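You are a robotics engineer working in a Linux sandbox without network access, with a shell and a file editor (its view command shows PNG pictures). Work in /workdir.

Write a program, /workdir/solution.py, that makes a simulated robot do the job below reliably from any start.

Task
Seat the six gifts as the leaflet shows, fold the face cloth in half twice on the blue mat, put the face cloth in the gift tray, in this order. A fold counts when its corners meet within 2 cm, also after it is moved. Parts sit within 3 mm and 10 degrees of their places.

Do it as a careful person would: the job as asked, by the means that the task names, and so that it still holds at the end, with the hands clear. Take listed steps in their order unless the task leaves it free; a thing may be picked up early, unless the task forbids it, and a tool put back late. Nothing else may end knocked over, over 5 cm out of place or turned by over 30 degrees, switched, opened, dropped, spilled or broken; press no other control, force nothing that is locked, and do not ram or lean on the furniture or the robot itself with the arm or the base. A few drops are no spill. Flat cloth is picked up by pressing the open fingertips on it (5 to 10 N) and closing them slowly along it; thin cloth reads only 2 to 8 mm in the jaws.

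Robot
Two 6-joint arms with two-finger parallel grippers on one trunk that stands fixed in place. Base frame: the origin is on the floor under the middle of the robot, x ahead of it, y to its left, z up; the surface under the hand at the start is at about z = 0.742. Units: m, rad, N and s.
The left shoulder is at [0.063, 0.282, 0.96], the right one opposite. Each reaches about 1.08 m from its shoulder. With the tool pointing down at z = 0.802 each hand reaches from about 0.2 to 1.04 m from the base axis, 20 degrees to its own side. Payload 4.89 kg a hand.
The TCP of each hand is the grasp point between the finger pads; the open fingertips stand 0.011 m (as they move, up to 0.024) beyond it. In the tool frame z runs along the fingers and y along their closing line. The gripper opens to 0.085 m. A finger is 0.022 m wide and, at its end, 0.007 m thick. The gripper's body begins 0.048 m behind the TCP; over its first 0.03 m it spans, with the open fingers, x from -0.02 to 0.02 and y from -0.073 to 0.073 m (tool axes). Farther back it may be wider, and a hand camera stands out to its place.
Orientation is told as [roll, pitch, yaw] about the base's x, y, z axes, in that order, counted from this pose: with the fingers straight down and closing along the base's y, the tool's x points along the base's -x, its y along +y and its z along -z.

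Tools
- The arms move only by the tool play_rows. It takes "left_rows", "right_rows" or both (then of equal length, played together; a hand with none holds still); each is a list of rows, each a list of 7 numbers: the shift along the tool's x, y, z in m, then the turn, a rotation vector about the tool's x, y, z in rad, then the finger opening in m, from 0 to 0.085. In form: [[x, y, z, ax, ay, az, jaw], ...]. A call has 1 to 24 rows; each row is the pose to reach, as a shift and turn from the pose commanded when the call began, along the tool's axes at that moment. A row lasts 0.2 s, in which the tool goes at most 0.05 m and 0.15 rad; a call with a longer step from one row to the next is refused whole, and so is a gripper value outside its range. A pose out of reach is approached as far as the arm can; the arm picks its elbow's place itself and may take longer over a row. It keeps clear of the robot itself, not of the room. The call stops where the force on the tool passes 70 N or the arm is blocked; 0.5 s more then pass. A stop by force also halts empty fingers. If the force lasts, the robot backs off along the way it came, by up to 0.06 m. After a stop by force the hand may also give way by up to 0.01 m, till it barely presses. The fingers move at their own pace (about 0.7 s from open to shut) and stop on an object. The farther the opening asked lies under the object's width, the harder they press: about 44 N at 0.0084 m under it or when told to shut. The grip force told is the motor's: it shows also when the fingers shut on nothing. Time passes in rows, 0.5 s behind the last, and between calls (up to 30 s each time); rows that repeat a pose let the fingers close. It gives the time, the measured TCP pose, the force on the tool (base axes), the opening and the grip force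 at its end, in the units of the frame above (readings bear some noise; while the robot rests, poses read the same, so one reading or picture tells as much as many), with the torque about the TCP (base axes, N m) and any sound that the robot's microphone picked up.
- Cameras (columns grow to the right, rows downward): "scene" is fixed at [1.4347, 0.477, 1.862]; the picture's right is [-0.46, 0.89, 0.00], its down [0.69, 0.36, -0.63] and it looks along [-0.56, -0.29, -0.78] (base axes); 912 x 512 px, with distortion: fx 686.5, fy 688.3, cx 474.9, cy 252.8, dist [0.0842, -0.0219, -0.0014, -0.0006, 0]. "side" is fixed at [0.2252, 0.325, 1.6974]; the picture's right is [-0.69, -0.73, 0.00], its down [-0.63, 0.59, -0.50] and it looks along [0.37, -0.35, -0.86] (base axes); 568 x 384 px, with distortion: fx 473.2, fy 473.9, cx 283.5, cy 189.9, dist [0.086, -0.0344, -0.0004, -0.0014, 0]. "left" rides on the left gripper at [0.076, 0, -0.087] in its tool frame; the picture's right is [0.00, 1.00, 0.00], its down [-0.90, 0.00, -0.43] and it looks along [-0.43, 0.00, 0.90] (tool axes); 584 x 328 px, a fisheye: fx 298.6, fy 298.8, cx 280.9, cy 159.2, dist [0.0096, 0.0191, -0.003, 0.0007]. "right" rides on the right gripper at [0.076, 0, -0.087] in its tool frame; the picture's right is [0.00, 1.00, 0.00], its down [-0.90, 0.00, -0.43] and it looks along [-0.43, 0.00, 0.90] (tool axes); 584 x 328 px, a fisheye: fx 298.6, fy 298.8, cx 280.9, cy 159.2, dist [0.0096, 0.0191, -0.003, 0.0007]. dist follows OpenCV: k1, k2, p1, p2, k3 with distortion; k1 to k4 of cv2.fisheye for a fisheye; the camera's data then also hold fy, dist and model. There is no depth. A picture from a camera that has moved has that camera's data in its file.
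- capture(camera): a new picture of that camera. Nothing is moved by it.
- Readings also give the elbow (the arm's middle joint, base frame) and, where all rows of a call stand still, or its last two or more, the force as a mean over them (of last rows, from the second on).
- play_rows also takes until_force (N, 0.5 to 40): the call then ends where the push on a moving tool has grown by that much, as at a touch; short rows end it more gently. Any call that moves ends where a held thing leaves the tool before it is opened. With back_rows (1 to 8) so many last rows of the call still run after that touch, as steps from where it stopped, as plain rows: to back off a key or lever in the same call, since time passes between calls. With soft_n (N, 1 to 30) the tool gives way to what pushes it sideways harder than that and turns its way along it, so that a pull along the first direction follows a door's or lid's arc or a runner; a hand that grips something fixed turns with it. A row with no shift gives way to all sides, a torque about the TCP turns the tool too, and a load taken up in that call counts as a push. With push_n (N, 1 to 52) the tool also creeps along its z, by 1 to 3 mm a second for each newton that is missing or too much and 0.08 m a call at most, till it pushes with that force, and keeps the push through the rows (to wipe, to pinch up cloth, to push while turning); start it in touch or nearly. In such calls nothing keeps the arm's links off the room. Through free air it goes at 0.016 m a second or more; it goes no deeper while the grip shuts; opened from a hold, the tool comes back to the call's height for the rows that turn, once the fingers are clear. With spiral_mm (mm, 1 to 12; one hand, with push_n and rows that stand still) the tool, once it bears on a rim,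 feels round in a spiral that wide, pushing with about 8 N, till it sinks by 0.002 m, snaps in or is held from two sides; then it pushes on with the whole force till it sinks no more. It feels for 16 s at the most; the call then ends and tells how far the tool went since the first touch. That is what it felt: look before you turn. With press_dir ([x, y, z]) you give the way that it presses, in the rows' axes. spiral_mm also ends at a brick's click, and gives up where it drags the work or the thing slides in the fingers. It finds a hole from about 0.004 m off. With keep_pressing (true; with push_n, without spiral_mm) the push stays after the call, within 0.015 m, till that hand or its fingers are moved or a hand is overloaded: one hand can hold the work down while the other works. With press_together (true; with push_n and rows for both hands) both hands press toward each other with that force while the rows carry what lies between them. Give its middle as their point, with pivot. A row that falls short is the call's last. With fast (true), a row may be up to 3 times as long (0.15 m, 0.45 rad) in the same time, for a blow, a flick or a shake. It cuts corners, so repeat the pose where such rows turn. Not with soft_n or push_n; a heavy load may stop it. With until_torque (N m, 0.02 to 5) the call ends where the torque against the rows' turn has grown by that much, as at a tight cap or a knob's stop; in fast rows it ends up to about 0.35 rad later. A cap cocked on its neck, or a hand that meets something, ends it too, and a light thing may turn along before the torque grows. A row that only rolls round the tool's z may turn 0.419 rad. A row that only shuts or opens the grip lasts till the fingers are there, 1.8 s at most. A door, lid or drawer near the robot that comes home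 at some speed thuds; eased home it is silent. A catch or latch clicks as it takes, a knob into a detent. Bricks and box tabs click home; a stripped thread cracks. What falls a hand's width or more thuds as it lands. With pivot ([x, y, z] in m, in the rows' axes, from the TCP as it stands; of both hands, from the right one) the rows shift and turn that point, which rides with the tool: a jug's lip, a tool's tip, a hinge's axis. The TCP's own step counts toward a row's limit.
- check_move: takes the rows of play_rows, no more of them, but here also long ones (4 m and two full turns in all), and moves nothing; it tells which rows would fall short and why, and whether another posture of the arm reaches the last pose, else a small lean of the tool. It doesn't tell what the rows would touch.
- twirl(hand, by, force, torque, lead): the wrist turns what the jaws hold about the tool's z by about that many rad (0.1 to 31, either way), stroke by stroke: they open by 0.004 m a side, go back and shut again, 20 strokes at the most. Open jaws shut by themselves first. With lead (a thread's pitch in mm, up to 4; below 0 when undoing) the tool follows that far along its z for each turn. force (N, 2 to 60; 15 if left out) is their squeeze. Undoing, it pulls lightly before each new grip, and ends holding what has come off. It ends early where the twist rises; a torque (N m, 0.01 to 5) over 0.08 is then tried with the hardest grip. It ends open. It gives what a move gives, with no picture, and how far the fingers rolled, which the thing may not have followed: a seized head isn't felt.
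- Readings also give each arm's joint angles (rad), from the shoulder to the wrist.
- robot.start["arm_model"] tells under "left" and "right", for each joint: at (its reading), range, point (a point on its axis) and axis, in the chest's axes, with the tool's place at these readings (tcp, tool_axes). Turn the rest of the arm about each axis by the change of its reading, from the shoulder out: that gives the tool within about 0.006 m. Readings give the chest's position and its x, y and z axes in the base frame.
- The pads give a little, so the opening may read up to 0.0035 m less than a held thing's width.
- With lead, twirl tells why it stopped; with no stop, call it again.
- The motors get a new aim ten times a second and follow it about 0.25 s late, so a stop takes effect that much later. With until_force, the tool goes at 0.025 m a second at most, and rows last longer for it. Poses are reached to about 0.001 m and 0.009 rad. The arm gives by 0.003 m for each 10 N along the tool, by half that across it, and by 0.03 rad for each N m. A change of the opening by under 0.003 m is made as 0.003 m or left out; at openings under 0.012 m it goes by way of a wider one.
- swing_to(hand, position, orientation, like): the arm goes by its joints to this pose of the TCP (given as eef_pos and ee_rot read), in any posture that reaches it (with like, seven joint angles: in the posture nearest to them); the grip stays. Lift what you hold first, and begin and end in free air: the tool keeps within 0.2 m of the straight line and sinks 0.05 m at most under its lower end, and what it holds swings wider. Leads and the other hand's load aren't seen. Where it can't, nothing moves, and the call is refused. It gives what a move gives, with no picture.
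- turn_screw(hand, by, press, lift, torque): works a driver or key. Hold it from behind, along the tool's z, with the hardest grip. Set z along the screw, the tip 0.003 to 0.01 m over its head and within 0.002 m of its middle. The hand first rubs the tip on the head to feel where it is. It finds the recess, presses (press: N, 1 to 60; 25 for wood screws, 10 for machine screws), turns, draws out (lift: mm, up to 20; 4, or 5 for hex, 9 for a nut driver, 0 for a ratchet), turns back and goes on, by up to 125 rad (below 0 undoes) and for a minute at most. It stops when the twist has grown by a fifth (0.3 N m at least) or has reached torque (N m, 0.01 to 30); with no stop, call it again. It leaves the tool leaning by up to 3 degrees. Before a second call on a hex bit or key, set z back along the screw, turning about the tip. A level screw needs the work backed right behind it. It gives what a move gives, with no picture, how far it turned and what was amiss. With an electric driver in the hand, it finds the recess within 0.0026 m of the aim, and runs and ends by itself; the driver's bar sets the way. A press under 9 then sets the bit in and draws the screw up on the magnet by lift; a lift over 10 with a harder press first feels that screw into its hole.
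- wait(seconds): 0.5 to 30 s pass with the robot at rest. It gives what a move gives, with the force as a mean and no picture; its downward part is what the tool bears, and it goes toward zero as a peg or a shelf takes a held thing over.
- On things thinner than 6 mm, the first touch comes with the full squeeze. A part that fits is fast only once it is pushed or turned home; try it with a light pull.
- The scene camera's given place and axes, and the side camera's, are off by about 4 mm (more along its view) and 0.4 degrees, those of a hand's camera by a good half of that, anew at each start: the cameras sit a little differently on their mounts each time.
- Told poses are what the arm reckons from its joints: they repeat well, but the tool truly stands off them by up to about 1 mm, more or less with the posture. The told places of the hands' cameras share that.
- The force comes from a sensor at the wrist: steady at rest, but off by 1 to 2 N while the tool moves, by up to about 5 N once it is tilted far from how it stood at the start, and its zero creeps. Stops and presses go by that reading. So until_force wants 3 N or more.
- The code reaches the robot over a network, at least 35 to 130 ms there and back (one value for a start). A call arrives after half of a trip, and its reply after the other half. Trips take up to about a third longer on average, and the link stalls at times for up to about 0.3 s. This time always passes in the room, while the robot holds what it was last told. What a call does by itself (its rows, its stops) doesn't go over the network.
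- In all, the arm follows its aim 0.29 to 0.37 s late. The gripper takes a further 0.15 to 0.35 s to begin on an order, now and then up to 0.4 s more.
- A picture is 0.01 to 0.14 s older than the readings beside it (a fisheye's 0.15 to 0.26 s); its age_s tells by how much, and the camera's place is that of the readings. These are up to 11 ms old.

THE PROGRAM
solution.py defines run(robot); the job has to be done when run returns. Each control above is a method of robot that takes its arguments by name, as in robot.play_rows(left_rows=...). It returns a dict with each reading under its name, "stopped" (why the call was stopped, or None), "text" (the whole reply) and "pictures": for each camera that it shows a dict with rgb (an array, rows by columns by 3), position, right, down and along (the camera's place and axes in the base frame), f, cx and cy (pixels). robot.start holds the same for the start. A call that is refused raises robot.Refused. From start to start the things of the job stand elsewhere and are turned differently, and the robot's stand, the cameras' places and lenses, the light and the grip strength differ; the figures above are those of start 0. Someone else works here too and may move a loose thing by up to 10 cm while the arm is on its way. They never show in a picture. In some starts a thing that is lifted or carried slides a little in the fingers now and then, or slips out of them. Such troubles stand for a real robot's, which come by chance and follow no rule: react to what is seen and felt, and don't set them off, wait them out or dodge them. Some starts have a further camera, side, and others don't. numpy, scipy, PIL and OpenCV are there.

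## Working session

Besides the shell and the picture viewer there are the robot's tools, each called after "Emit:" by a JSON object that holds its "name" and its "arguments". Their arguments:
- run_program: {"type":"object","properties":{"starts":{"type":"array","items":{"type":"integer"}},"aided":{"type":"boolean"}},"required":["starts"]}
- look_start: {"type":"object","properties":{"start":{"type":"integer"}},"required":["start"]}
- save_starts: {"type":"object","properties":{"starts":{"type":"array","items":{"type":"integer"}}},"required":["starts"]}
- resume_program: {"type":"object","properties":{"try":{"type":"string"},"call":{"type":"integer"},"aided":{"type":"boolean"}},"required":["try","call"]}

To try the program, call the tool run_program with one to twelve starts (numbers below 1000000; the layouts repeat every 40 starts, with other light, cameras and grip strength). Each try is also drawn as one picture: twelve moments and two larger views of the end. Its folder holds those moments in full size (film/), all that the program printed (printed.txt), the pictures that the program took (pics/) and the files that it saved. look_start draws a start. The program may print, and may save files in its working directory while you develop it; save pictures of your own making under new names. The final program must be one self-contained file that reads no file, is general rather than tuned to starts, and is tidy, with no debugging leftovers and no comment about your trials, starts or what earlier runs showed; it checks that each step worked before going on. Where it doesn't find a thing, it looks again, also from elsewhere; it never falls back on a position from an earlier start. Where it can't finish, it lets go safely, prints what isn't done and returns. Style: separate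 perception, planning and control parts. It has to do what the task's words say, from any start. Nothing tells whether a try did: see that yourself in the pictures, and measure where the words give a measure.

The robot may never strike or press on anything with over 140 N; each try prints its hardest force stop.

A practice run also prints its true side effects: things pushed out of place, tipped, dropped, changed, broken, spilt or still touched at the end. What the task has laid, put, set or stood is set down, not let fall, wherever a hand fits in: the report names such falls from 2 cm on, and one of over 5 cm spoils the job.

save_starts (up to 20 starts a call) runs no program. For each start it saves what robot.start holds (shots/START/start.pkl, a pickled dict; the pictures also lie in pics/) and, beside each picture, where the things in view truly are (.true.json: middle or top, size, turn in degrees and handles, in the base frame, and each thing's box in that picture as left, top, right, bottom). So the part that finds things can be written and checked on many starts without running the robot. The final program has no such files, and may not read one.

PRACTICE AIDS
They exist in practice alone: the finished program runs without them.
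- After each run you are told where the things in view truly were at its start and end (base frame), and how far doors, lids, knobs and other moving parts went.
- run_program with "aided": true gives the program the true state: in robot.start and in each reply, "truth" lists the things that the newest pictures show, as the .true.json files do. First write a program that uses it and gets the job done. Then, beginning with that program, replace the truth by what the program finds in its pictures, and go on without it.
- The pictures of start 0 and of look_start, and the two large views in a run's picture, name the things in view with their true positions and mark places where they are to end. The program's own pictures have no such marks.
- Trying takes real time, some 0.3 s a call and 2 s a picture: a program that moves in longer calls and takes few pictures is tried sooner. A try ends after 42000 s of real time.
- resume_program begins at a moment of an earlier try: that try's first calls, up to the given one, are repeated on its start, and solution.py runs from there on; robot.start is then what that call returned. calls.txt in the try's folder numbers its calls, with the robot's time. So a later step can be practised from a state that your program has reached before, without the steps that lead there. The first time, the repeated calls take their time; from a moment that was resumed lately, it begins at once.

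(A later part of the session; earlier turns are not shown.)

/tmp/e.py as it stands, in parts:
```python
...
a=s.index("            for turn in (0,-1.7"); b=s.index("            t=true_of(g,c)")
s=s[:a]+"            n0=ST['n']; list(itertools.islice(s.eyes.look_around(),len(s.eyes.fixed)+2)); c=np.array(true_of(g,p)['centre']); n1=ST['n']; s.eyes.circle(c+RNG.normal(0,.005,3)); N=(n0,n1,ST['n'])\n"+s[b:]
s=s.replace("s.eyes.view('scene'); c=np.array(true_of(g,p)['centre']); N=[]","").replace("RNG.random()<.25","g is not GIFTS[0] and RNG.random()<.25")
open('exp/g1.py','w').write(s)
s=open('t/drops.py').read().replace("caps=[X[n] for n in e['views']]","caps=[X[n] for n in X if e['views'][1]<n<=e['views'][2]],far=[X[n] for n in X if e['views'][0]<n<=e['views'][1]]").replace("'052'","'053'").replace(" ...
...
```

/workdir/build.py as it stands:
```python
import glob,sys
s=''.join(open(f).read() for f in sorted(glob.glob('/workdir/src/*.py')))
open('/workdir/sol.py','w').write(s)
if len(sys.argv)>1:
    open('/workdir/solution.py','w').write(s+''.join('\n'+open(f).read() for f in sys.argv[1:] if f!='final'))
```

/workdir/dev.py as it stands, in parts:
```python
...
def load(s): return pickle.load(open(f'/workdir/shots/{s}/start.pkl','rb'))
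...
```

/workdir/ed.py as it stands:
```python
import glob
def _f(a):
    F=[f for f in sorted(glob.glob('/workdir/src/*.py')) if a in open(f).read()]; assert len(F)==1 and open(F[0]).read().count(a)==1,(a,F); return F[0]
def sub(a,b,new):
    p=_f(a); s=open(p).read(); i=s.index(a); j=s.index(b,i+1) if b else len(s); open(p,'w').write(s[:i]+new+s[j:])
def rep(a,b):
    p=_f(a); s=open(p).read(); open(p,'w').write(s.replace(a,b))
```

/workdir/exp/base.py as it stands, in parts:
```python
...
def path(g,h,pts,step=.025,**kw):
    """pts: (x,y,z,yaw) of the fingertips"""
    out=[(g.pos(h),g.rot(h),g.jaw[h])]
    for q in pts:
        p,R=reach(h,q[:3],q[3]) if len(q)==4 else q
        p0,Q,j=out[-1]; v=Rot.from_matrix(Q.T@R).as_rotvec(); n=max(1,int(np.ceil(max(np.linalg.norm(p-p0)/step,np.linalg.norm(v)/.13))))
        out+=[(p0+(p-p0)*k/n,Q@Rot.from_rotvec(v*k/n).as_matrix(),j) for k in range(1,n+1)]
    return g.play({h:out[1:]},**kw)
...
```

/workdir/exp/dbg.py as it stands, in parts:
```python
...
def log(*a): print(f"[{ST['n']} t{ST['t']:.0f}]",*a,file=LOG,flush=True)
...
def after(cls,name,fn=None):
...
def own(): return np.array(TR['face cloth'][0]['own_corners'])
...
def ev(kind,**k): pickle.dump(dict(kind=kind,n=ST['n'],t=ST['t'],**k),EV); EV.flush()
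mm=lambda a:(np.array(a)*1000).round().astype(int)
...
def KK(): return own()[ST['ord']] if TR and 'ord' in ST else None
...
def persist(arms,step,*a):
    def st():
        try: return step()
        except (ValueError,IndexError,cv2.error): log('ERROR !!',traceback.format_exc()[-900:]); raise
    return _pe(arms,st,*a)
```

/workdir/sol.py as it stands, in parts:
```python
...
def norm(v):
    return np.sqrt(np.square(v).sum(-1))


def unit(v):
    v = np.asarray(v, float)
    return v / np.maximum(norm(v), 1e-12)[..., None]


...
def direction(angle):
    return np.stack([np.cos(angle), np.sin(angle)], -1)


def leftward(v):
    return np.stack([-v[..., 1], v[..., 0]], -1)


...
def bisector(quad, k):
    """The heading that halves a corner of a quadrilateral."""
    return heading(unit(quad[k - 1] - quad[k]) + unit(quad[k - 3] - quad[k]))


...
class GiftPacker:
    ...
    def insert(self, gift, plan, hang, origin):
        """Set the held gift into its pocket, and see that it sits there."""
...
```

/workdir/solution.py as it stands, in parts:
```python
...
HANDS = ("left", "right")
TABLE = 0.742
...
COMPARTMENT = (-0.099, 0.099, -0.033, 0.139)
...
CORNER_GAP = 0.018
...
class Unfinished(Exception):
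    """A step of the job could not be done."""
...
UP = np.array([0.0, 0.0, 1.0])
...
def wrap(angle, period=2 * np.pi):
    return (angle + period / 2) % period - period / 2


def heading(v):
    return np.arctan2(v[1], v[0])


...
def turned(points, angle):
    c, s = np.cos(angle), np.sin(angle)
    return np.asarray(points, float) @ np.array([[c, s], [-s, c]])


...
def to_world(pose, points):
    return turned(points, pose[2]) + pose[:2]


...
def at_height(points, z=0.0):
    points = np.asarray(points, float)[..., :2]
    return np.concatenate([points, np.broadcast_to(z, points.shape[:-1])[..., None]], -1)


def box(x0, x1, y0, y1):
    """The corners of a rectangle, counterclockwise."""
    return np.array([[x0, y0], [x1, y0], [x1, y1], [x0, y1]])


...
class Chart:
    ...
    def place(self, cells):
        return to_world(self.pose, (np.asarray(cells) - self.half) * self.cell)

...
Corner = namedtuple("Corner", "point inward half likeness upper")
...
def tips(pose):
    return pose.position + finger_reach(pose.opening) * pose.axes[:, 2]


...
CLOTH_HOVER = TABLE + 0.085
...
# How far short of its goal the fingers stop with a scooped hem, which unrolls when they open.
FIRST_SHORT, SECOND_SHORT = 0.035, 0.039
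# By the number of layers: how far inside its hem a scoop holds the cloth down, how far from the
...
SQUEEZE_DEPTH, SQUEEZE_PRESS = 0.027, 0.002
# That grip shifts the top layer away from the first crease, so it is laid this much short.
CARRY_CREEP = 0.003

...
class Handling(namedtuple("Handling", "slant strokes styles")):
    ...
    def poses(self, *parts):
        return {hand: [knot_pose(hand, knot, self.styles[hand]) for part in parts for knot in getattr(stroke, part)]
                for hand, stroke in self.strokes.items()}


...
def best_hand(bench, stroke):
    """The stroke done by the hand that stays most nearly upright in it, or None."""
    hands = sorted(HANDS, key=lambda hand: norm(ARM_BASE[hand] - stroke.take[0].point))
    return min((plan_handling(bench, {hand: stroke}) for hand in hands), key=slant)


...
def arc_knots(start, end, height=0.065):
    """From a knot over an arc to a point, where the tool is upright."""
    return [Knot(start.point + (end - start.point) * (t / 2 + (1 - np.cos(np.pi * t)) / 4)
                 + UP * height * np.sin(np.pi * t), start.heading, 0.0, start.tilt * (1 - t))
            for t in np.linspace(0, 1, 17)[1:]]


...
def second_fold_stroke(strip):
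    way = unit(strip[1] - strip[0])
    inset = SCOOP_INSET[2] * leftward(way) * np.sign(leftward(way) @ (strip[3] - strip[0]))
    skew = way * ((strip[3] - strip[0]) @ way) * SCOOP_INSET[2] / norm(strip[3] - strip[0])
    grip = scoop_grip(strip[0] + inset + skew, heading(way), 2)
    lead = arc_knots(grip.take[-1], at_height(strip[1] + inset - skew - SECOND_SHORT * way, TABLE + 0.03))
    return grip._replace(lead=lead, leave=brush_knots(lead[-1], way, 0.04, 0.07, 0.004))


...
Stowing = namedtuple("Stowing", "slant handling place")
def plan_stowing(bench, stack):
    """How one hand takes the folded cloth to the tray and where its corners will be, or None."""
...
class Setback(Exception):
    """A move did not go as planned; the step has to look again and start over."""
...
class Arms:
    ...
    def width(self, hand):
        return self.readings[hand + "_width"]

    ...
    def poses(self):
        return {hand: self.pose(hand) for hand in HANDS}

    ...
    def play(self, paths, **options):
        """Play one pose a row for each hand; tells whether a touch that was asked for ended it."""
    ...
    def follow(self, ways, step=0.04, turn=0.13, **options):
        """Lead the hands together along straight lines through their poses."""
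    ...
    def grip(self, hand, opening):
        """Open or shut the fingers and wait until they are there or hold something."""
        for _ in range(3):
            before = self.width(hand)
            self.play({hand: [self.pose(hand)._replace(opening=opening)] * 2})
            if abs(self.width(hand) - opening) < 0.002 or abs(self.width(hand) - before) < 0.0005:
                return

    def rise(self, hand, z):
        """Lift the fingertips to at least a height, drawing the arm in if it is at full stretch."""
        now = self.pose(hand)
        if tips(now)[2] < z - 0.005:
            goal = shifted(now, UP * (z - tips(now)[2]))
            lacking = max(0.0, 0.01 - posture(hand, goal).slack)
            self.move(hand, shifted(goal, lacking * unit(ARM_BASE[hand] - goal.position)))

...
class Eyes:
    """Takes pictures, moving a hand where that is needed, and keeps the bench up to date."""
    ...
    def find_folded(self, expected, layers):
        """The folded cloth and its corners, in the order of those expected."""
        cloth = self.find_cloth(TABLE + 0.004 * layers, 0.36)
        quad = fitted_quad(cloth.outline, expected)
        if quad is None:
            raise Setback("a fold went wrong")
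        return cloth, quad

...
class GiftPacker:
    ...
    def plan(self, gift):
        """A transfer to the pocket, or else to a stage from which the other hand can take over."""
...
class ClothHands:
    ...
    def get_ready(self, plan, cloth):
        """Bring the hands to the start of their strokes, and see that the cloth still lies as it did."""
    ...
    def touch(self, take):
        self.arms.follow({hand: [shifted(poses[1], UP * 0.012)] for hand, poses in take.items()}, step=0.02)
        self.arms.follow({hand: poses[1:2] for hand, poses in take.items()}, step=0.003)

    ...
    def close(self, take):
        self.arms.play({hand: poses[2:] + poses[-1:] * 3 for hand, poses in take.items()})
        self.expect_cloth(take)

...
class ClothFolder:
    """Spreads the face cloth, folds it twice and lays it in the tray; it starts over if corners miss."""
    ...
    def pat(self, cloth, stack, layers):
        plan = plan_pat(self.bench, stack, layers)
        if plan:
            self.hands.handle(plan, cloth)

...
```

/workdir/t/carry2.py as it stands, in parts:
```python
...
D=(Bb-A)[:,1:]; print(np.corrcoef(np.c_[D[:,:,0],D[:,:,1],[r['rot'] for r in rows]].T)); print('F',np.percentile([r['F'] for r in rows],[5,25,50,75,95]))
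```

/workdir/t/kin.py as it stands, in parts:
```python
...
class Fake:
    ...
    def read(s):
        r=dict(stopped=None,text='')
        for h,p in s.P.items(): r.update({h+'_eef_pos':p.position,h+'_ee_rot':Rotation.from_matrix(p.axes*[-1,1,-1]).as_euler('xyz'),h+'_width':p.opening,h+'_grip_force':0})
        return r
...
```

View /workdir/v/m0.png

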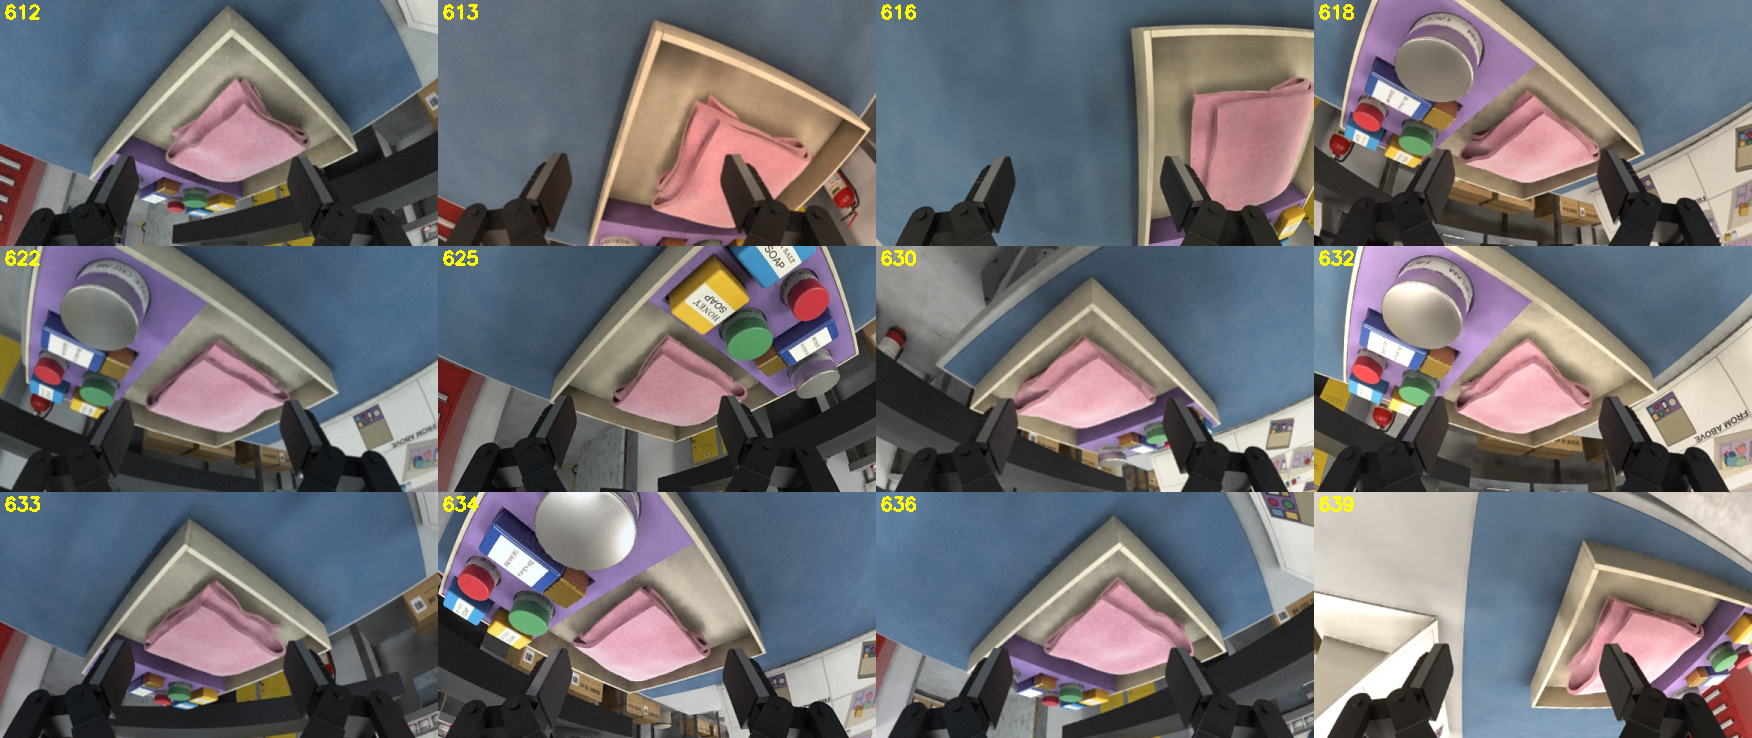

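```bash
cd /workdir && cat > t/droop.py <<'E'
import sys,glob,pickle; sys.path.insert(0,'/workdir')
from sol import *
np.set_printoptions(precision=1,suppress=True,linewidth=200)
def evs(f):
    o=open(f,'rb')
    while True:
        try: yield pickle.load(o)
        except Exception: return
R={4:[],5:[]}
for f in sorted(glob.glob('runs/0[4-6]*/ev.pkl')):
    for e in evs(f):
        if e['kind']=='hems' and e.get('l',0)>3 and e['k']==0 and e.get('K') is not None and (e['l']==4 or int(f[5:8])>=59):
            K=e['K']; q=e['quad']; out=-direction(bisector(q,0))
            if norm(K[:,None,:2]-K[:,:2]).max()>.045: continue
            R[e['l']].append([*((K[:,:2]-K[0,:2])@out*1e3)[1:],*((K[:,2]-K[0,2])*1e3)[1:],norm(K[3,:2]-K[0,:2])*1e3,int(f[5:8])])
for l in R:
    A=np.array(R[l]); oh=A[:,2]-np.maximum(A[:,0],A[:,1]); print('layers',l,len(A))
    for lo,hi in((-40,-12),(-12,-8),(-8,-4),(-4,0),(0,4),(4,8),(8,15),(15,40)):
        m=(oh>=lo)&(oh<hi)
        if m.sum(): print(' top overhang',lo,hi,'n',m.sum(),'dz med',np.median(A[m,3:6],0),'top q',np.percentile(A[m,5],[10,25,50,75,90]),'h',np.median(A[m,6]).round(1),'3d<20',(np.hypot(A[m,5],A[m,6])<20).mean().round(2))
E
python t/droop.py; python - <<'E'
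import json,glob
f=sorted(glob.glob('/workdir/shots/0/pics/*.true.json'))
for x in f:
    T=json.load(open(x)); T=T if isinstance(T,list) else T.get('things',T)
    for t in T:
        if t['name']=='face cloth' or 'goal' in json.dumps(t): print(t)
    break
E
```

```text
layers 4 302
 top overhang -40 -12 n 97 dz med [ 5. 12. 20.] top q [17.6 19.  20.  22.  23. ] h 6.1 3d<20 0.2
 top overhang -12 -8 n 148 dz med [ 5. 11. 21.] top q [18. 19. 21. 22. 24.] h 5.0 3d<20 0.3
 top overhang -8 -4 n 51 dz med [ 5. 11. 20.] top q [17. 19. 20. 23. 23.] h 4.2 3d<20 0.37
 top overhang -4 0 n 5 dz med [ 6. 11. 18.] top q [16.4 17.  18.  21.  22.8] h 3.2 3d<20 0.6
 top overhang 4 8 n 1 dz med [10. 16. 21.] top q [21. 21. 21. 21. 21.] h 30.1 3d<20 0.0
layers 5 123
 top overhang -40 -12 n 29 dz med [ 5. 11. 20.] top q [16.8 18.  20.  21.  24. ] h 10.8 3d<20 0.07
 top overhang -12 -8 n 60 dz med [ 5. 10. 18.] top q [15.9 16.8 18.  20.  21.1] h 7.2 3d<20 0.47
 top overhang -8 -4 n 27 dz med [ 4. 10. 17.] top q [15.6 16.  17.  18.  21. ] h 9.0 3d<20 0.48
 top overhang -4 0 n 5 dz med [ 3.  8. 16.] top q [14. 14. 16. 17. 17.] h 10.4 3d<20 0.6
 top overhang 0 4 n 2 dz med [-2.   3.5 11. ] top q [10.2 10.5 11.  11.5 11.8] h 13.0 3d<20 1.0
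{'name': 'face cloth', 'centre': [0.935, -0.052, 0.767], 'corners': [[0.819, -0.072, 0.745], [0.959, -0.112, 0.75], [1.02, -0.021, 0.765], [0.828, -0.027, 0.748]], 'top_z': 0.803, 'own_corners': [[1.011, -0.029, 0.745], [0.892, -0.06, 0.748], [0.819, -0.072, 0.745], [0.959, -0.112, 0.75]], 'lies_open': 0.23, 'box': [56, 206, 109, 272]}
```

```bash
cd /workdir && cat t/carry2.py; cat exp/p1.py; cat > t/arr.py <<'E'
import sys,glob,pickle; sys.path.insert(0,'/workdir')
from sol import *
np.set_printoptions(precision=1,suppress=True,linewidth=200)
def evs(f):
    o=open(f,'rb')
    while True:
        try: yield pickle.load(o)
        except Exception: return
def uvb(q):
    u,v=unit(q[0]-q[3]+q[1]-q[2]),q[0]-q[1]; return np.array([u,leftward(u)*np.sign(leftward(u)@v)]).T
def rel(e): K=e['K']; return np.c_[(K[:,:2]-K[0,:2])@uvb(e['quad']),K[:,2]-K[0,2]][1:]*1e3
for run in sys.argv[1:]:
    A=[];B=[]
    for f in sorted(sum((glob.glob(f'runs/{r}_*/ev.pkl') for r in run.split('+')),[])):
        pre=None
        for e in evs(f):
            if e['kind']=='hems' and e['k']==0 and e.get('K') is not None:
                if e['l']==4: pre=rel(e)
                if e['l']==5 and pre is not None:
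                    if np.abs(rel(e)).max()<35: A.append(pre); B.append(rel(e))
                    pre=None
    for n,X in(('pre',np.array(A)),('end',np.array(B))):
        P=np.concatenate([np.zeros((len(X),1,3)),X],1); D=P[:,None]-P[:,:,None]
        print(run,n,len(X),'u',X[...,0].mean(0),X[...,0].std(0),'v',X[...,1].mean(0),X[...,1].std(0),'z',X[...,2].mean(0),X[...,2].std(0),'lev %.2f 3d %.2f'%((norm(D[...,:2]).max((1,2))<20).mean(),(norm(D).max((1,2))<20).mean()))
E
python t/arr.py 059 060 061+062+063 064 065 059+060+061+062+063+064
```

```text
import sys; sys.path.insert(0,'/workdir/t')
from carry import *
np.set_printoptions(precision=2,suppress=True,linewidth=200)
R=np.array([[1,1],[1,-1]]).T/2**.5  # along(out), across(u-v)
rows=[]
for d in sorted(sum([glob.glob('runs/%s_*'%r) for r in sys.argv[1:]],[])):
    E=list(evs(d))
    for i,e in enumerate(E):
        if e['kind']=='hems' and e['l']==4: f2=e
        if e['kind']=='END':
            (B0,s),(B1,_)=uv(f2['quad']),uv(e['quad']); P0,P1=e['K0'][:,:2],e['K1'][:,:2]
            n=[x for x in E[i+1:i+2] if x['kind']=='hems' and x['l']==5]; P2=n[0]['K'][:,:2] if n else P1
            rot=np.degrees(wrap(heading(B1[:,0])-heading(uv(e['exp'])[0][:,0]))*s)
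            rows.append(dict(a=(P0-P0[0])@B0@R*1e3,b=(P1-P1[0])@B1@R*1e3,c=(P2-P2[0])@B1@R*1e3,g=(e['tk'][0][:2]-P0[0])@B0@R*1e3,w=e['w'][0],rot=rot,F=e['force'][0],d=d))
A,Bb,C,G=(np.array([r[k] for r in rows]) for k in 'abcg'); print(len(rows))
S=lambda X:norm(X[:,:,None]-X[:,None]).max((1,2))
for nm,X in (('pre',A),('post',Bb),('patted',C)):
    print(nm,'along',X[:,1:,0].mean(0),X[:,1:,0].std(0),'across',X[:,1:,1].mean(0),X[:,1:,1].std(0),'S',np.percentile(S(X),[25,50,75,90]),(S(X)<20).mean())
for ax,nm in enumerate(('along','across')):
  for l in (1,2,3):
    X=np.c_[np.ones(len(A)),A[:,l,0],A[:,l,1],G,[r['w'] for r in rows],[r['F'] for r in rows]]; X[:,1:]-=X[:,1:].mean(0); y=Bb[:,l,ax]
    c=np.linalg.lstsq(X,y,rcond=None)[0]; res=y-X@c; se=np.sqrt(np.diag(np.linalg.inv(X.T@X)))*res.std()
    print(nm,l,'[1 preal preac gal gac w F]',c,'t',(c/se).round(1),'sd',y.std().round(1),res.std().round(1))
D=(Bb-A)[:,1:]; print(np.corrcoef(np.c_[D[:,:,0],D[:,:,1],[r['rot'] for r in rows]].T)); print('F',np.percentile([r['F'] for r in rows],[5,25,50,75,95]))
def uvb(q):
    u,v=unit(q[0]-q[3]+q[1]-q[2]),q[0]-q[1]; return np.array([u,leftward(u)*np.sign(leftward(u)@v)]).T
def tell(tag,q,*x):
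    K=KK(); P=K[:,:2]; a=(P-P[0])@uvb(q); log('X',tag,'u',mm(a[1:,0]),'v',mm(a[1:,1]),'z',mm(K[:,2]-TABLE),'S%.0f D%.1f'%(norm(P[:,None]-P).max()*1000,norm(K[:,None]-K).max()*1000),'top',mm(TR['face cloth'][0]['top_z']-TABLE),*x); ev('tell',tag=tag,K=K,quad=q.copy())
def dab(s,q,p,z,tag,hold=0):
    pts=[at_height(p,h) for h in (CLOTH_HOVER,TABLE+z,TABLE+z,TABLE+z+.015,TABLE+z+.03)]
    plan=min((best_hand(s.bench,Stroke('touch',k[:2],[],k[2:3],k[3:])) for k in ([Knot(p,bisector(q,0)+t,loose=False) for p in pts] for t in (0,np.pi/4,-np.pi/4,np.pi/2))),key=slant)
    if plan is None: return log('X no plan',tag)
    h=list(plan.strokes)[0]; A=s.arms; W=plan.poses('take','lead','leave')[h]; A.clear_way(h,W); A.travel(h,W[0]); A.grip(h,0.); f0=A.force(h); s.hands.touch({h:W[:2]})
    F=(A.force(h)-f0).round(1)
    if hold: time.sleep(hold)
    A.move(h,W[-2],step=.003); A.rise(h,CLOTH_HOVER); s.eyes.view(h); tell(tag,q,'F',float(F[2]))
_cs=ClothFolder.check_stowed
def cs(s,place):
    q=_cs(s,place); tell('end',q); B=uvb(q); rg=np.random.default_rng(ST['n'])
    T={'tip':((.006,.006),.019,0),'near':((.016,.016),.019,0),'hemu':((.035,.008),.019,0),'hemv':((.008,.035),.019,0),'in':((.045,.045),.019,0),'deep':((.02,.02),.012,3),'deeptip':((.008,.008),.012,3)}
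    for k in rg.permutation(list(T)):
        off,z,hold=T[k]
        with suppress(Setback): dab(s,q,KK()[3,:2]-B@off,z,k,hold)
    return q
ClothFolder.check_stowed=cs
059 pre 14 u [ 9.8 10.3 -1.9] [2.6 2.5 2.2] v [-1.4 -0.7 -1.8] [2.5 3.9 2.9] z [ 6.2 12.5 20.1] [1.9 3.3 2.2] lev 1.00 3d 0.36
059 end 14 u [ 7.5  9.4 -4. ] [4.3 5.3 6.2] v [2.2 5.7 6.8] [5.6 6.5 8.3] z [ 4.4 10.4 17.6] [2.2 2.6 2.6] lev 0.86 3d 0.29
060 pre 13 u [11.3 13.4 -0.8] [1.4 2.2 2.6] v [-1.7 -1.9 -3.6] [3.6 4.3 3.1] z [ 5.5 11.  19.2] [2.  1.9 1.7] lev 1.00 3d 0.46
060 end 13 u [10.5 11.8 -2.6] [5.  4.9 4.3] v [1.3 3.5 3.8] [4.9 6.1 5.6] z [ 4.1  9.5 18.2] [2.2 2.6 1.7] lev 0.92 3d 0.38
061+062+063 pre 16 u [10.5 10.9 -1.2] [2.9 2.4 3.5] v [-1.8 -2.8 -3.6] [4.3 6.  3.6] z [ 5.7 11.4 20.2] [1.8 1.6 2.3] lev 0.94 3d 0.25
061+062+063 end 16 u [ 9.9 10.2 -2.6] [4.1 5.3 6. ] v [1.4 3.7 5.4] [4.4 7.8 5.2] z [ 4.1  9.6 17.6] [2.1 2.1 2.6] lev 0.75 3d 0.25
064 pre 14 u [10.  11.1 -1.9] [1.4 3.3 2.7] v [-2.2 -2.1 -2.5] [2.3 4.2 2.6] z [ 4.9 11.6 19.9] [1.8 2.4 2.1] lev 1.00 3d 0.29
064 end 14 u [ 9.1  9.4 -3.9] [6.1 5.8 7.3] v [-0.1  3.1  6.4] [8.6 7.2 6.3] z [ 4.2 10.6 18.8] [4.4 5.  3.5] lev 0.64 3d 0.14
065 pre 40 u [10.9 11.4 -1.6] [2.6 2.7 2.6] v [-2.  -1.7 -3.1] [2.7 3.7 2.7] z [ 5.3 11.5 20.2] [1.4 1.8 2. ] lev 1.00 3d 0.20
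065 end 40 u [10.2 11.  -2.3] [5.4 5.4 6.1] v [-0.4  3.3  4.6] [5.  5.3 7.1] z [ 3.5  9.8 17.8] [2.4 2.4 2.5] lev 0.75 3d 0.17
059+060+061+062+063+064 pre 57 u [10.4 11.3 -1.5] [2.3 2.9 2.8] v [-1.8 -1.9 -2.9] [3.3 4.8 3.2] z [ 5.6 11.6 19.9] [1.9 2.5 2.1] lev 0.98 3d 0.33
059+060+061+062+063+064 end 57 u [ 9.3 10.2 -3.3] [5.  5.4 6.1] v [1.2 4.  5.6] [6.1 7.  6.5] z [ 4.2 10.  18. ] [2.9 3.3 2.8] lev 0.79 3d 0.26
```

```bash
cd /workdir && python t/carry2.py 051 054 057 058 059 060 061 062 063 064 065; cat > /tmp/a.py <<'E'
import sys; sys.argv=['x']; exec(open('/workdir/t/arr.py').read())
A=[];B=[]
for f in sorted(glob.glob('runs/059_*/ev.pkl')+glob.glob('runs/06[0-5]_*/ev.pkl')):
    pre=None
    for e in evs(f):
        if e['kind']=='hems' and e['k']==0 and e.get('K') is not None:
            if e['l']==4: pre=rel(e)
            if e['l']==5 and pre is not None:
                if np.abs(rel(e)).max()<35: A.append(pre); B.append(rel(e))
                pre=None
A,B=np.array(A),np.array(B)
X=np.c_[np.ones(len(B)),(B[:,:,:2]-B[:,:,:2].mean(0)).reshape(-1,6)]; c=np.linalg.lstsq(X,B[:,2,2],rcond=None)[0]; print('dz model',c.round(2).tolist(),(B[:,2,2]-X@c).std())
for du,dv,di in itertools.product((0,2),(0,-2,-4,-6),(0,-3,-6)):
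    S=np.array([[0,di],[du,dv+di],[du,dv]],float); Y=B.copy(); Y[...,:2]+=S; Y[:,2,2]+=S.ravel()@c[1:]
    P=np.concatenate([np.zeros((len(Y),1,3)),Y],1); D=P[:,None]-P[:,:,None]; L=norm(D[...,:2]).max((1,2)); T=norm(D).max((1,2))
    print(du,dv,di,'lev med %.1f <18 %.2f <20 %.2f | 3d med %.1f <20 %.2f'%(np.median(L),(L<18).mean(),(L<20).mean(),np.median(T),(T<20).mean()))
E
python /tmp/a.py
```

```text
dz model [17.93, -0.21, -0.02, 0.28, 0.36, -0.16, -0.31] 2.1052248157302746
0 0 0 lev med 16.5 <18 0.63 <20 0.77 | 3d med 21.3 <20 0.23
0 0 -3 lev med 17.4 <18 0.55 <20 0.74 | 3d med 21.5 <20 0.29
0 0 -6 lev med 18.9 <18 0.41 <20 0.61 | 3d med 22.2 <20 0.26
0 -2 0 lev med 16.2 <18 0.67 <20 0.79 | 3d med 21.4 <20 0.34
0 -2 -3 lev med 16.9 <18 0.59 <20 0.74 | 3d med 20.9 <20 0.35
0 -2 -6 lev med 18.4 <18 0.46 <20 0.67 | 3d med 21.4 <20 0.30
0 -4 0 lev med 16.2 <18 0.67 <20 0.80 | 3d med 21.0 <20 0.32
0 -4 -3 lev med 16.9 <18 0.60 <20 0.73 | 3d med 20.9 <20 0.41
0 -4 -6 lev med 18.4 <18 0.48 <20 0.68 | 3d med 20.9 <20 0.34
0 -6 0 lev med 16.0 <18 0.65 <20 0.82 | 3d med 20.9 <20 0.29
0 -6 -3 lev med 16.9 <18 0.60 <20 0.76 | 3d med 20.7 <20 0.43
0 -6 -6 lev med 18.4 <18 0.47 <20 0.66 | 3d med 21.1 <20 0.38
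2 0 0 lev med 17.1 <18 0.59 <20 0.76 | 3d med 21.1 <20 0.27
2 0 -3 lev med 17.7 <18 0.58 <20 0.73 | 3d med 20.9 <20 0.32
2 0 -6 lev med 18.5 <18 0.44 <20 0.64 | 3d med 21.4 <20 0.28
2 -2 0 lev med 16.7 <18 0.65 <20 0.81 | 3d med 21.0 <20 0.36
2 -2 -3 lev med 17.5 <18 0.58 <20 0.74 | 3d med 20.8 <20 0.43
2 -2 -6 lev med 18.4 <18 0.45 <20 0.65 | 3d med 21.0 <20 0.32
2 -4 0 lev med 16.4 <18 0.67 <20 0.82 | 3d med 20.6 <20 0.38
2 -4 -3 lev med 17.2 <18 0.58 <20 0.77 | 3d med 20.7 <20 0.38
2 -4 -6 lev med 18.6 <18 0.46 <20 0.64 | 3d med 21.4 <20 0.35
2 -6 0 lev med 16.5 <18 0.66 <20 0.82 | 3d med 20.6 <20 0.39
2 -6 -3 lev med 17.5 <18 0.57 <20 0.77 | 3d med 21.0 <20 0.41
2 -6 -6 lev med 18.9 <18 0.47 <20 0.63 | 3d med 21.2 <20 0.36Traceback (most recent call last):
  File "/workdir/t/carry2.py", line 7, in <module>
    E=list(evs(d))
  File "/workdir/t/carry.py", line 5, in evs
    f=open(d+'/ev.pkl','rb')
FileNotFoundError: [Errno 2] No such file or directory: 'runs/062_start428/ev.pkl'
```

```bash
cd /workdir && sed -i "s/for d in sorted(sum(\[glob.glob('runs\/%s_\*'%r) for r in sys.argv\[1:\]\],\[\])):/for d in [f[:-7] for f in sorted(sum([glob.glob('runs\/%s_*\/ev.pkl'%r) for r in sys.argv[1:]],[]))]:/" t/carry2.py; for r in "051 054" "057 058" ; do echo $r; python t/carry2.py $r | head -4; done; python t/carry2.py 059 060 061 062 063 064 065; python t/stage.py 065 | head -12; d=$(ls -d runs/051_* | head -1); grep -A22 "^def stow_stroke" $d/solution.py | head -30;  grep -A10 "^def raising_stroke" $d/solution.py
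```

```text
051 054
19
pre along [ 5.91  6.05 -3.42] [2.84 3.5  5.61] across [8.21 7.71 0.89] [3.4  4.52 4.79] S [12.04 14.14 15.67 16.86] 0.9473684210526315
post along [6.37 8.13 0.47] [2.96 3.13 5.2 ] across [ 3.72  1.69 -6.38] [ 4.88  6.45 11.93] S [12.52 14.32 15.13 19.58] 0.8947368421052632
patted along [6.37 8.13 0.47] [2.96 3.13 5.2 ] across [ 3.72  1.69 -6.38] [ 4.88  6.45 11.93] S [12.52 14.32 15.13 19.58] 0.8947368421052632
057 058
30
pre along [ 5.68  6.34 -2.39] [3.1  3.   2.66] across [ 7.92  7.27 -1.16] [2.13 4.95 3.38] S [12.37 14.82 16.15 17.29] 1.0
post along [6.31 8.9  0.54] [2.81 3.81 3.64] across [ 5.14  3.78 -4.85] [4.51 6.51 6.67] S [13.2  15.76 17.11 19.09] 0.9
patted along [6.31 8.9  0.54] [2.81 3.81 3.64] across [ 5.14  3.78 -4.85] [4.51 6.51 6.67] S [13.2  15.76 17.11 19.09] 0.9
216
pre along [ 6.98  9.07 -0.2 ] [3.41 4.35 4.88] across [ 6.92  6.   -3.43] [5.06 6.36 7.16] S [14.14 15.81 17.8  20.62] 0.8796296296296297
post along [ 7.68 10.97  2.93] [6.11 6.58 7.46] across [ 6.41  4.6  -6.13] [6.87 7.47 8.1 ] S [14.56 16.49 19.24 22.8 ] 0.8009259259259259
patted along [ 7.77 11.14  3.18] [6.11 6.56 7.39] across [ 6.47  4.68 -6.32] [7.01 7.73 8.37] S [15.11 16.76 19.34 23.06] 0.7731481481481481
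along 1 [1 preal preac gal gac w F] [ 7.68  0.7  -0.2   0.05  0.2  -0.01  0.45] t [21.3  5.2 -2.1  0.6  2.4 -0.3  3.6] sd 6.1 5.3
along 2 [1 preal preac gal gac w F] [10.97  0.94  0.23 -0.04 -0.1  -0.06  0.62] t [30.3  6.4  2.1 -0.4 -0.9 -1.6  4.8] sd 6.6 5.3
along 3 [1 preal preac gal gac w F] [ 2.93  0.96 -0.15  0.01  0.28 -0.08  0.65] t [ 7.4  7.6 -1.5  0.1  2.3 -2.   4.6] sd 7.5 5.8
across 1 [1 preal preac gal gac w F] [6.41 0.07 0.73 0.14 0.13 0.08 0.42] t [17.8  0.5  7.7  1.6  1.5  2.   3.4] sd 6.9 5.3
across 2 [1 preal preac gal gac w F] [ 4.6   0.39  0.69 -0.02  0.18  0.12  0.42] t [12.3  2.6  6.3 -0.1  1.6  3.1  3.2] sd 7.5 5.5
across 3 [1 preal preac gal gac w F] [-6.13  0.2   0.8   0.01  0.05  0.11  0.46] t [-15.4   1.6   7.5   0.1   0.4   2.8   3.3] sd 8.1 5.8
[[ 1.    0.95  0.9   0.31  0.2   0.19  0.23]
 [ 0.95  1.    0.95  0.25  0.14  0.14  0.28]
 [ 0.9   0.95  1.    0.34  0.22  0.16  0.3 ]
 [ 0.31  0.25  0.34  1.    0.81  0.69 -0.12]
 [ 0.2   0.14  0.22  0.81  1.    0.89 -0.21]
 [ 0.19  0.14  0.16  0.69  0.89  1.   -0.21]
 [ 0.23  0.28  0.3  -0.12 -0.21 -0.21  1.  ]]
F [1.77 2.8  4.35 7.3  9.85]
VAR None
pre      n41 al [ 6.3  6.9 -3.3] [2.6 3.  2.3] ac [9.1 9.5 1.2] [2.6 3.7 3.1] z [ 3.2  8.4 14.5 23.4] S [13.6 15.1 16.2 17.3] <18 0.90 <20 0.98 3d 0.20
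shut     n41 al [-1.9 -1.7 -2.9] [2.5 3.2 4.3] ac [-6.  -6.1 -1.8] [3.4 5.2 3.3] z [ 7.9 16.5 29.5 40. ] S [11.2 13.4 17.  18.9] <18 0.83 <20 0.93 3d 0.00
laid     n41 al [2.6 2.7 2.2] [13.4 13.6 13.6] ac [-0.2 -0.1 -0. ] [2.7 2.6 2.8] z [16.6 25.8 38.9 49.8] S [12.  13.9 18.  19.4] <18 0.73 <20 0.90 3d 0.00
end      n41 al [1.5 3.9 7.1] [2.9 3.8 4. ] ac [ 5.   3.1 -2.7] [6.9 8.9 9.1] z [ 8.  11.9 19.4 28.2] S [15.  15.8 18.6 22.2] <18 0.68 <20 0.80 3d 0.10
pat      n41 al [0.3 0.3 0.6] [0.9 0.9 1. ] ac [ 0.6  0.2 -0.5] [1.4 1.2 1.4] z [ 7.5 11.  17.2 25.1] S [15.1 17.1 20.6 24.4] <18 0.59 <20 0.73 3d 0.17
total    n41 al [2.5 5.2 7. ] [12.1 12.3 13.4] ac [-0.6 -2.9 -5. ] [ 9.2  9.3 10. ] z [ 7.5 11.  17.2 25.1] S [15.1 17.1 20.6 24.4] <18 0.59 <20 0.73 3d 0.17
touch ('F', [5.6, 7.3, 10.8]) ('w', [85.1, 85.6, 85.7]) ('g', [0.2, 0.7, 2.3])
shut ('F', [11.1, 13.8, 20.6]) ('w', [8.3, 10.1, 12.0]) ('g', [19.5, 29.2, 43.4])
laid ('F', [0.1, 0.6, 2.1]) ('w', [8.3, 9.7, 11.3]) ('g', [19.2, 27.1, 42.0])
sh0.04   n15 al [0.3 0.4 0.9] [0.7 1.  1.4] ac [ 0.8  0.6 -0.5] [1.6 2.2 2.8] z [ 7.3 10.3 17.1 24.4] S [15.2 16.8 20.  22. ] <18 0.60 <20 0.67 3d 0.27
sh0.025  n21 al [0.6 0.6 1.3] [1.1 0.9 0.9] ac [ 0.2  0.4 -0.2] [2.5 2.2 2.7] z [ 7.5 11.5 17.6 25.7] S [16.5 18.  21.  22.8] <18 0.48 <20 0.71 3d 0.00
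def stow_stroke(stack, place):
    """Lift the folded cloth and draw it down onto a place in the tray."""
    stroke, way = raising_stroke(stack), direction(bisector(place, 0))
    held, last = stroke.lead[-1], raising_stroke(place).take[-1]
    down = [Knot(at_height(last.point[:2] + run * way, TRAY_FLOOR + rise), last.heading)
            for run, rise in ((0.1, 0.196), (0.1, 0.146), (0.05, 0.086), (0.015, 0.036), (0.0, 0.006))]
    over = [Knot(held.point + t * (down[0].point - held.point), held.heading + t * wrap(last.heading - held.heading))
            for t in (1 / 3, 2 / 3)]
    opened = down[-1]._replace(opening=0.066)
    return stroke._replace(lead=stroke.lead + over + down,
                           leave=[opened, opened._replace(point=opened.point + UP * 0.08)])


def smoothing_stroke(stack):
    """The fingers part on the ridge that the squeeze has left along the diagonal."""
    knots, inward = [], bisector(stack, 0)
    for run, width in ((0.085, 0.07), (0.05, 0.04)):
        on = Knot(at_height(stack[0] + run * direction(inward), TABLE + NUDGE_HEIGHT[5]), inward + np.pi / 2, loose=False)
        over = on._replace(point=on.point + UP * 0.028)
        knots += [over, *(on._replace(opening=opening) for opening in np.linspace(0, width, 10)),
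                  over._replace(opening=width)]
    return Stroke("touch", [knots[0]._replace(point=at_height(knots[0].point, CLOTH_HOVER)), knots[0]],
                  [], knots[1:], knots[-1:] * 2)
def raising_stroke(stack):
    """Squeeze the folded cloth across the corner at which its four corners meet, and raise it on end."""
    way, across = direction(bisector(stack, 0)), bisector(stack, 0) + np.pi / 2
    point = at_height(stack[0] + SQUEEZE_DEPTH * way, TABLE - 0.0015)
    closing = [Knot(point, across, opening, loose=False) for opening in np.linspace(OPEN, 0.02, 16)]
    take = [closing[0]._replace(point=at_height(point, CLOTH_HOVER)), *closing,
            Knot(point + UP * 0.001, across, loose=False)]
    return Stroke("scoop", take, lead=[Knot(point + at_height(run * way, rise), across)
                                       for run, rise in ((0.012, 0.05), (0.05, 0.12), (0.09, 0.2))])
```

```bash
cd /workdir && cp -r src src_068
python - <<'E'
from ed import *
rep('''# That grip shifts the top layer away from the first crease, so it is laid this much short.
CARRY_CREEP = 0.003''','''# That grip shifts the top layer away from the first crease, so it has to lie this much short; it
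# falls half as much short by itself.
CARRY_CREEP = 0.006''')
rep('''    lead = arc_knots(grip.take[-1], at_height(strip[1] + inset - skew - SECOND_SHORT * way, TABLE + 0.03))
''','''    end = strip[1] + inset + CARRY_CREEP / 2 * unit(inset) - skew - SECOND_SHORT * way
    lead = arc_knots(grip.take[-1], at_height(end, TABLE + 0.03))
''')
rep('FIRST_SHORT, SECOND_SHORT = 0.035, 0.039','FIRST_SHORT, SECOND_SHORT = 0.035, 0.038')
E
cat > exp/q3.py <<'E'
T0=time.time(); MINUTES=100
def uvb(q):
    u,v=unit(q[0]-q[3]+q[1]-q[2]),q[0]-q[1]; return np.array([u,leftward(u)*np.sign(leftward(u)@v)]).T
def tell(tag,q,**x):
    K=KK(); P=K[:,:2]; a=(P-P[0])@uvb(q); S=norm(P[:,None]-P).max(); log('X',tag,'u',mm(a[1:,0]),'v',mm(a[1:,1]),'z',mm(K[:,2]-TABLE),'S%.0f D%.0f'%(S*1000,norm(K[:,None]-K).max()*1000),x); ev('tell',tag=tag,K=K,quad=q.copy(),**x); return S
VARS={'slow':(.006,16,.066),'high':(.024,1,.066),'low':(.0005,16,.066),'base':(.006,1,.066),'highslow':(.02,12,.052)}
_ss=stow_stroke
def stow_stroke(stack,place):
    k=_ss(stack,place); z,n,w=VARS[ST['var']]; dn=lambda x:x._replace(point=x.point+UP*(z-.006))
    take=[x._replace(point=x.point+UP*.004,opening=min(x.opening,.07)) for x in k.take] if ST['again'] else k.take
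    return k._replace(take=take,lead=k.lead[:-1]+[dn(k.lead[-1])],leave=[dn(x)._replace(opening=w) for x in k.leave])
def carry1(s,cloth,stack,again):
    ST['again']=again; ST['k']=ST.get('k',ST['n'])+1; var=ST['var']=list(VARS)[ST['k']%len(VARS)]
    if var=='base' and not again: var=ST['var']='slow'
    if again:
        turn=wrap(s.bench.tray[2]-heading(stack[1]-stack[0]),np.pi/2); place=turned(stack-stack.mean(0),turn); place+=to_world(s.bench.tray,box(*COMPARTMENT).mean(0))-.011*unit(place[0])
        P=best_hand(s.bench,stow_stroke(stack,place)); plan=P and Stowing(0,P,place)
    else: plan=plan_stowing(s.bench,stack)
    if not plan: log('X no plan'); ST['k']-=1; return None
    P,H,A=plan.handling,s.hands,s.arms; h=list(P.strokes)[0]; H.get_ready(P,cloth); tell('pre',stack,var=var,again=again); T=P.poses('take')
    H.touch(T); H.close(T); ST.update(w=[round(A.width(h)*1e3,1)],tk=[tips(T[h][1])]); s.eyes.robot.capture(camera=h); tell('shut',stack,w=ST['w'][0])
    H.lead(P.poses('lead'),.012); L=P.poses('leave')[h]; n=VARS[var][1]
    if n>1: A.play({h:[L[0]._replace(opening=o) for o in np.linspace(.013,L[0].opening,n)]+L[:1]})
    else: A.follow({h:L[:1]},step=.003,turn=.05)
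    A.follow({h:L[1:]},step=.01); A.rise(h,CLOTH_HOVER); s.bench.cloth=plan.place
    return plan.place
def stow(s,cloth,stack):
    persist(s.arms,partial(s.eyes.view_insert,HANDS,0.0,0.25),3,'tray'); r=carry1(s,cloth,stack,0)
    if r is None: raise Setback('no plan')
    return r
ClothFolder.stow=stow; after(ClothFolder,'stow')
_hb=hem_between
def hem_between(a,b,o):
    r=_hb(a,b,o); D=norm(own()[:,None,:2]-[a.point,b.point]); return (r[0]+.3 if D.min(0).max()<.012 and D.argmin(0).sum()%2 and r[0]>.02 else 0.3*r[0]*(D.min(0).max()<.03)*(D.argmin(0).sum()%2)),r[1]
def cs(s,place):
    for i in range(1,8):
        try: cloth,q=s.eyes.find_folded(place,5)
        except Setback: tell('end',place); raise
        S=tell('end',q)
        if i==1: s.pat(cloth,q,5); s.eyes.robot.capture(camera=list(ST['plan'].strokes)[0]); S=tell('pat',q)
        if S>.025 or i==7 or time.time()-T0>MINUTES*60: break
        B=uvb(q); place=carry1(s,cloth,q+B@(KK()[:,:2]@B).max(0)-q[0],i)
        if place is None: break
    log('DONE min',round((time.time()-T0)/60))
    if time.time()-T0<(MINUTES-25)*60:
        s.top_corners=[Corner(KK()[3,:2],bisector(q,0),np.pi/4,1.,True)]; raise Setback('again')
    return q
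ClothFolder.check_stowed=cs; after(ClothFolder,'check_stowed'); CORNER_GAP=.024
_fc=Eyes.find_cloth
def fc2(s,*a):
    if not a and time.time()-T0>(MINUTES-8)*60: raise Unfinished('time')
    return _fc(s,*a)
Eyes.find_cloth=fc2
import builtins
def print(*a,**k):
    if 'file' in k or not str(a[0]).startswith('Setback'): builtins.print(*a,**k)
E
python build.py; python build.py exp/dbg.py exp/q3.py && python -m py_compile solution.py && echo ok
```

```text
ok
```

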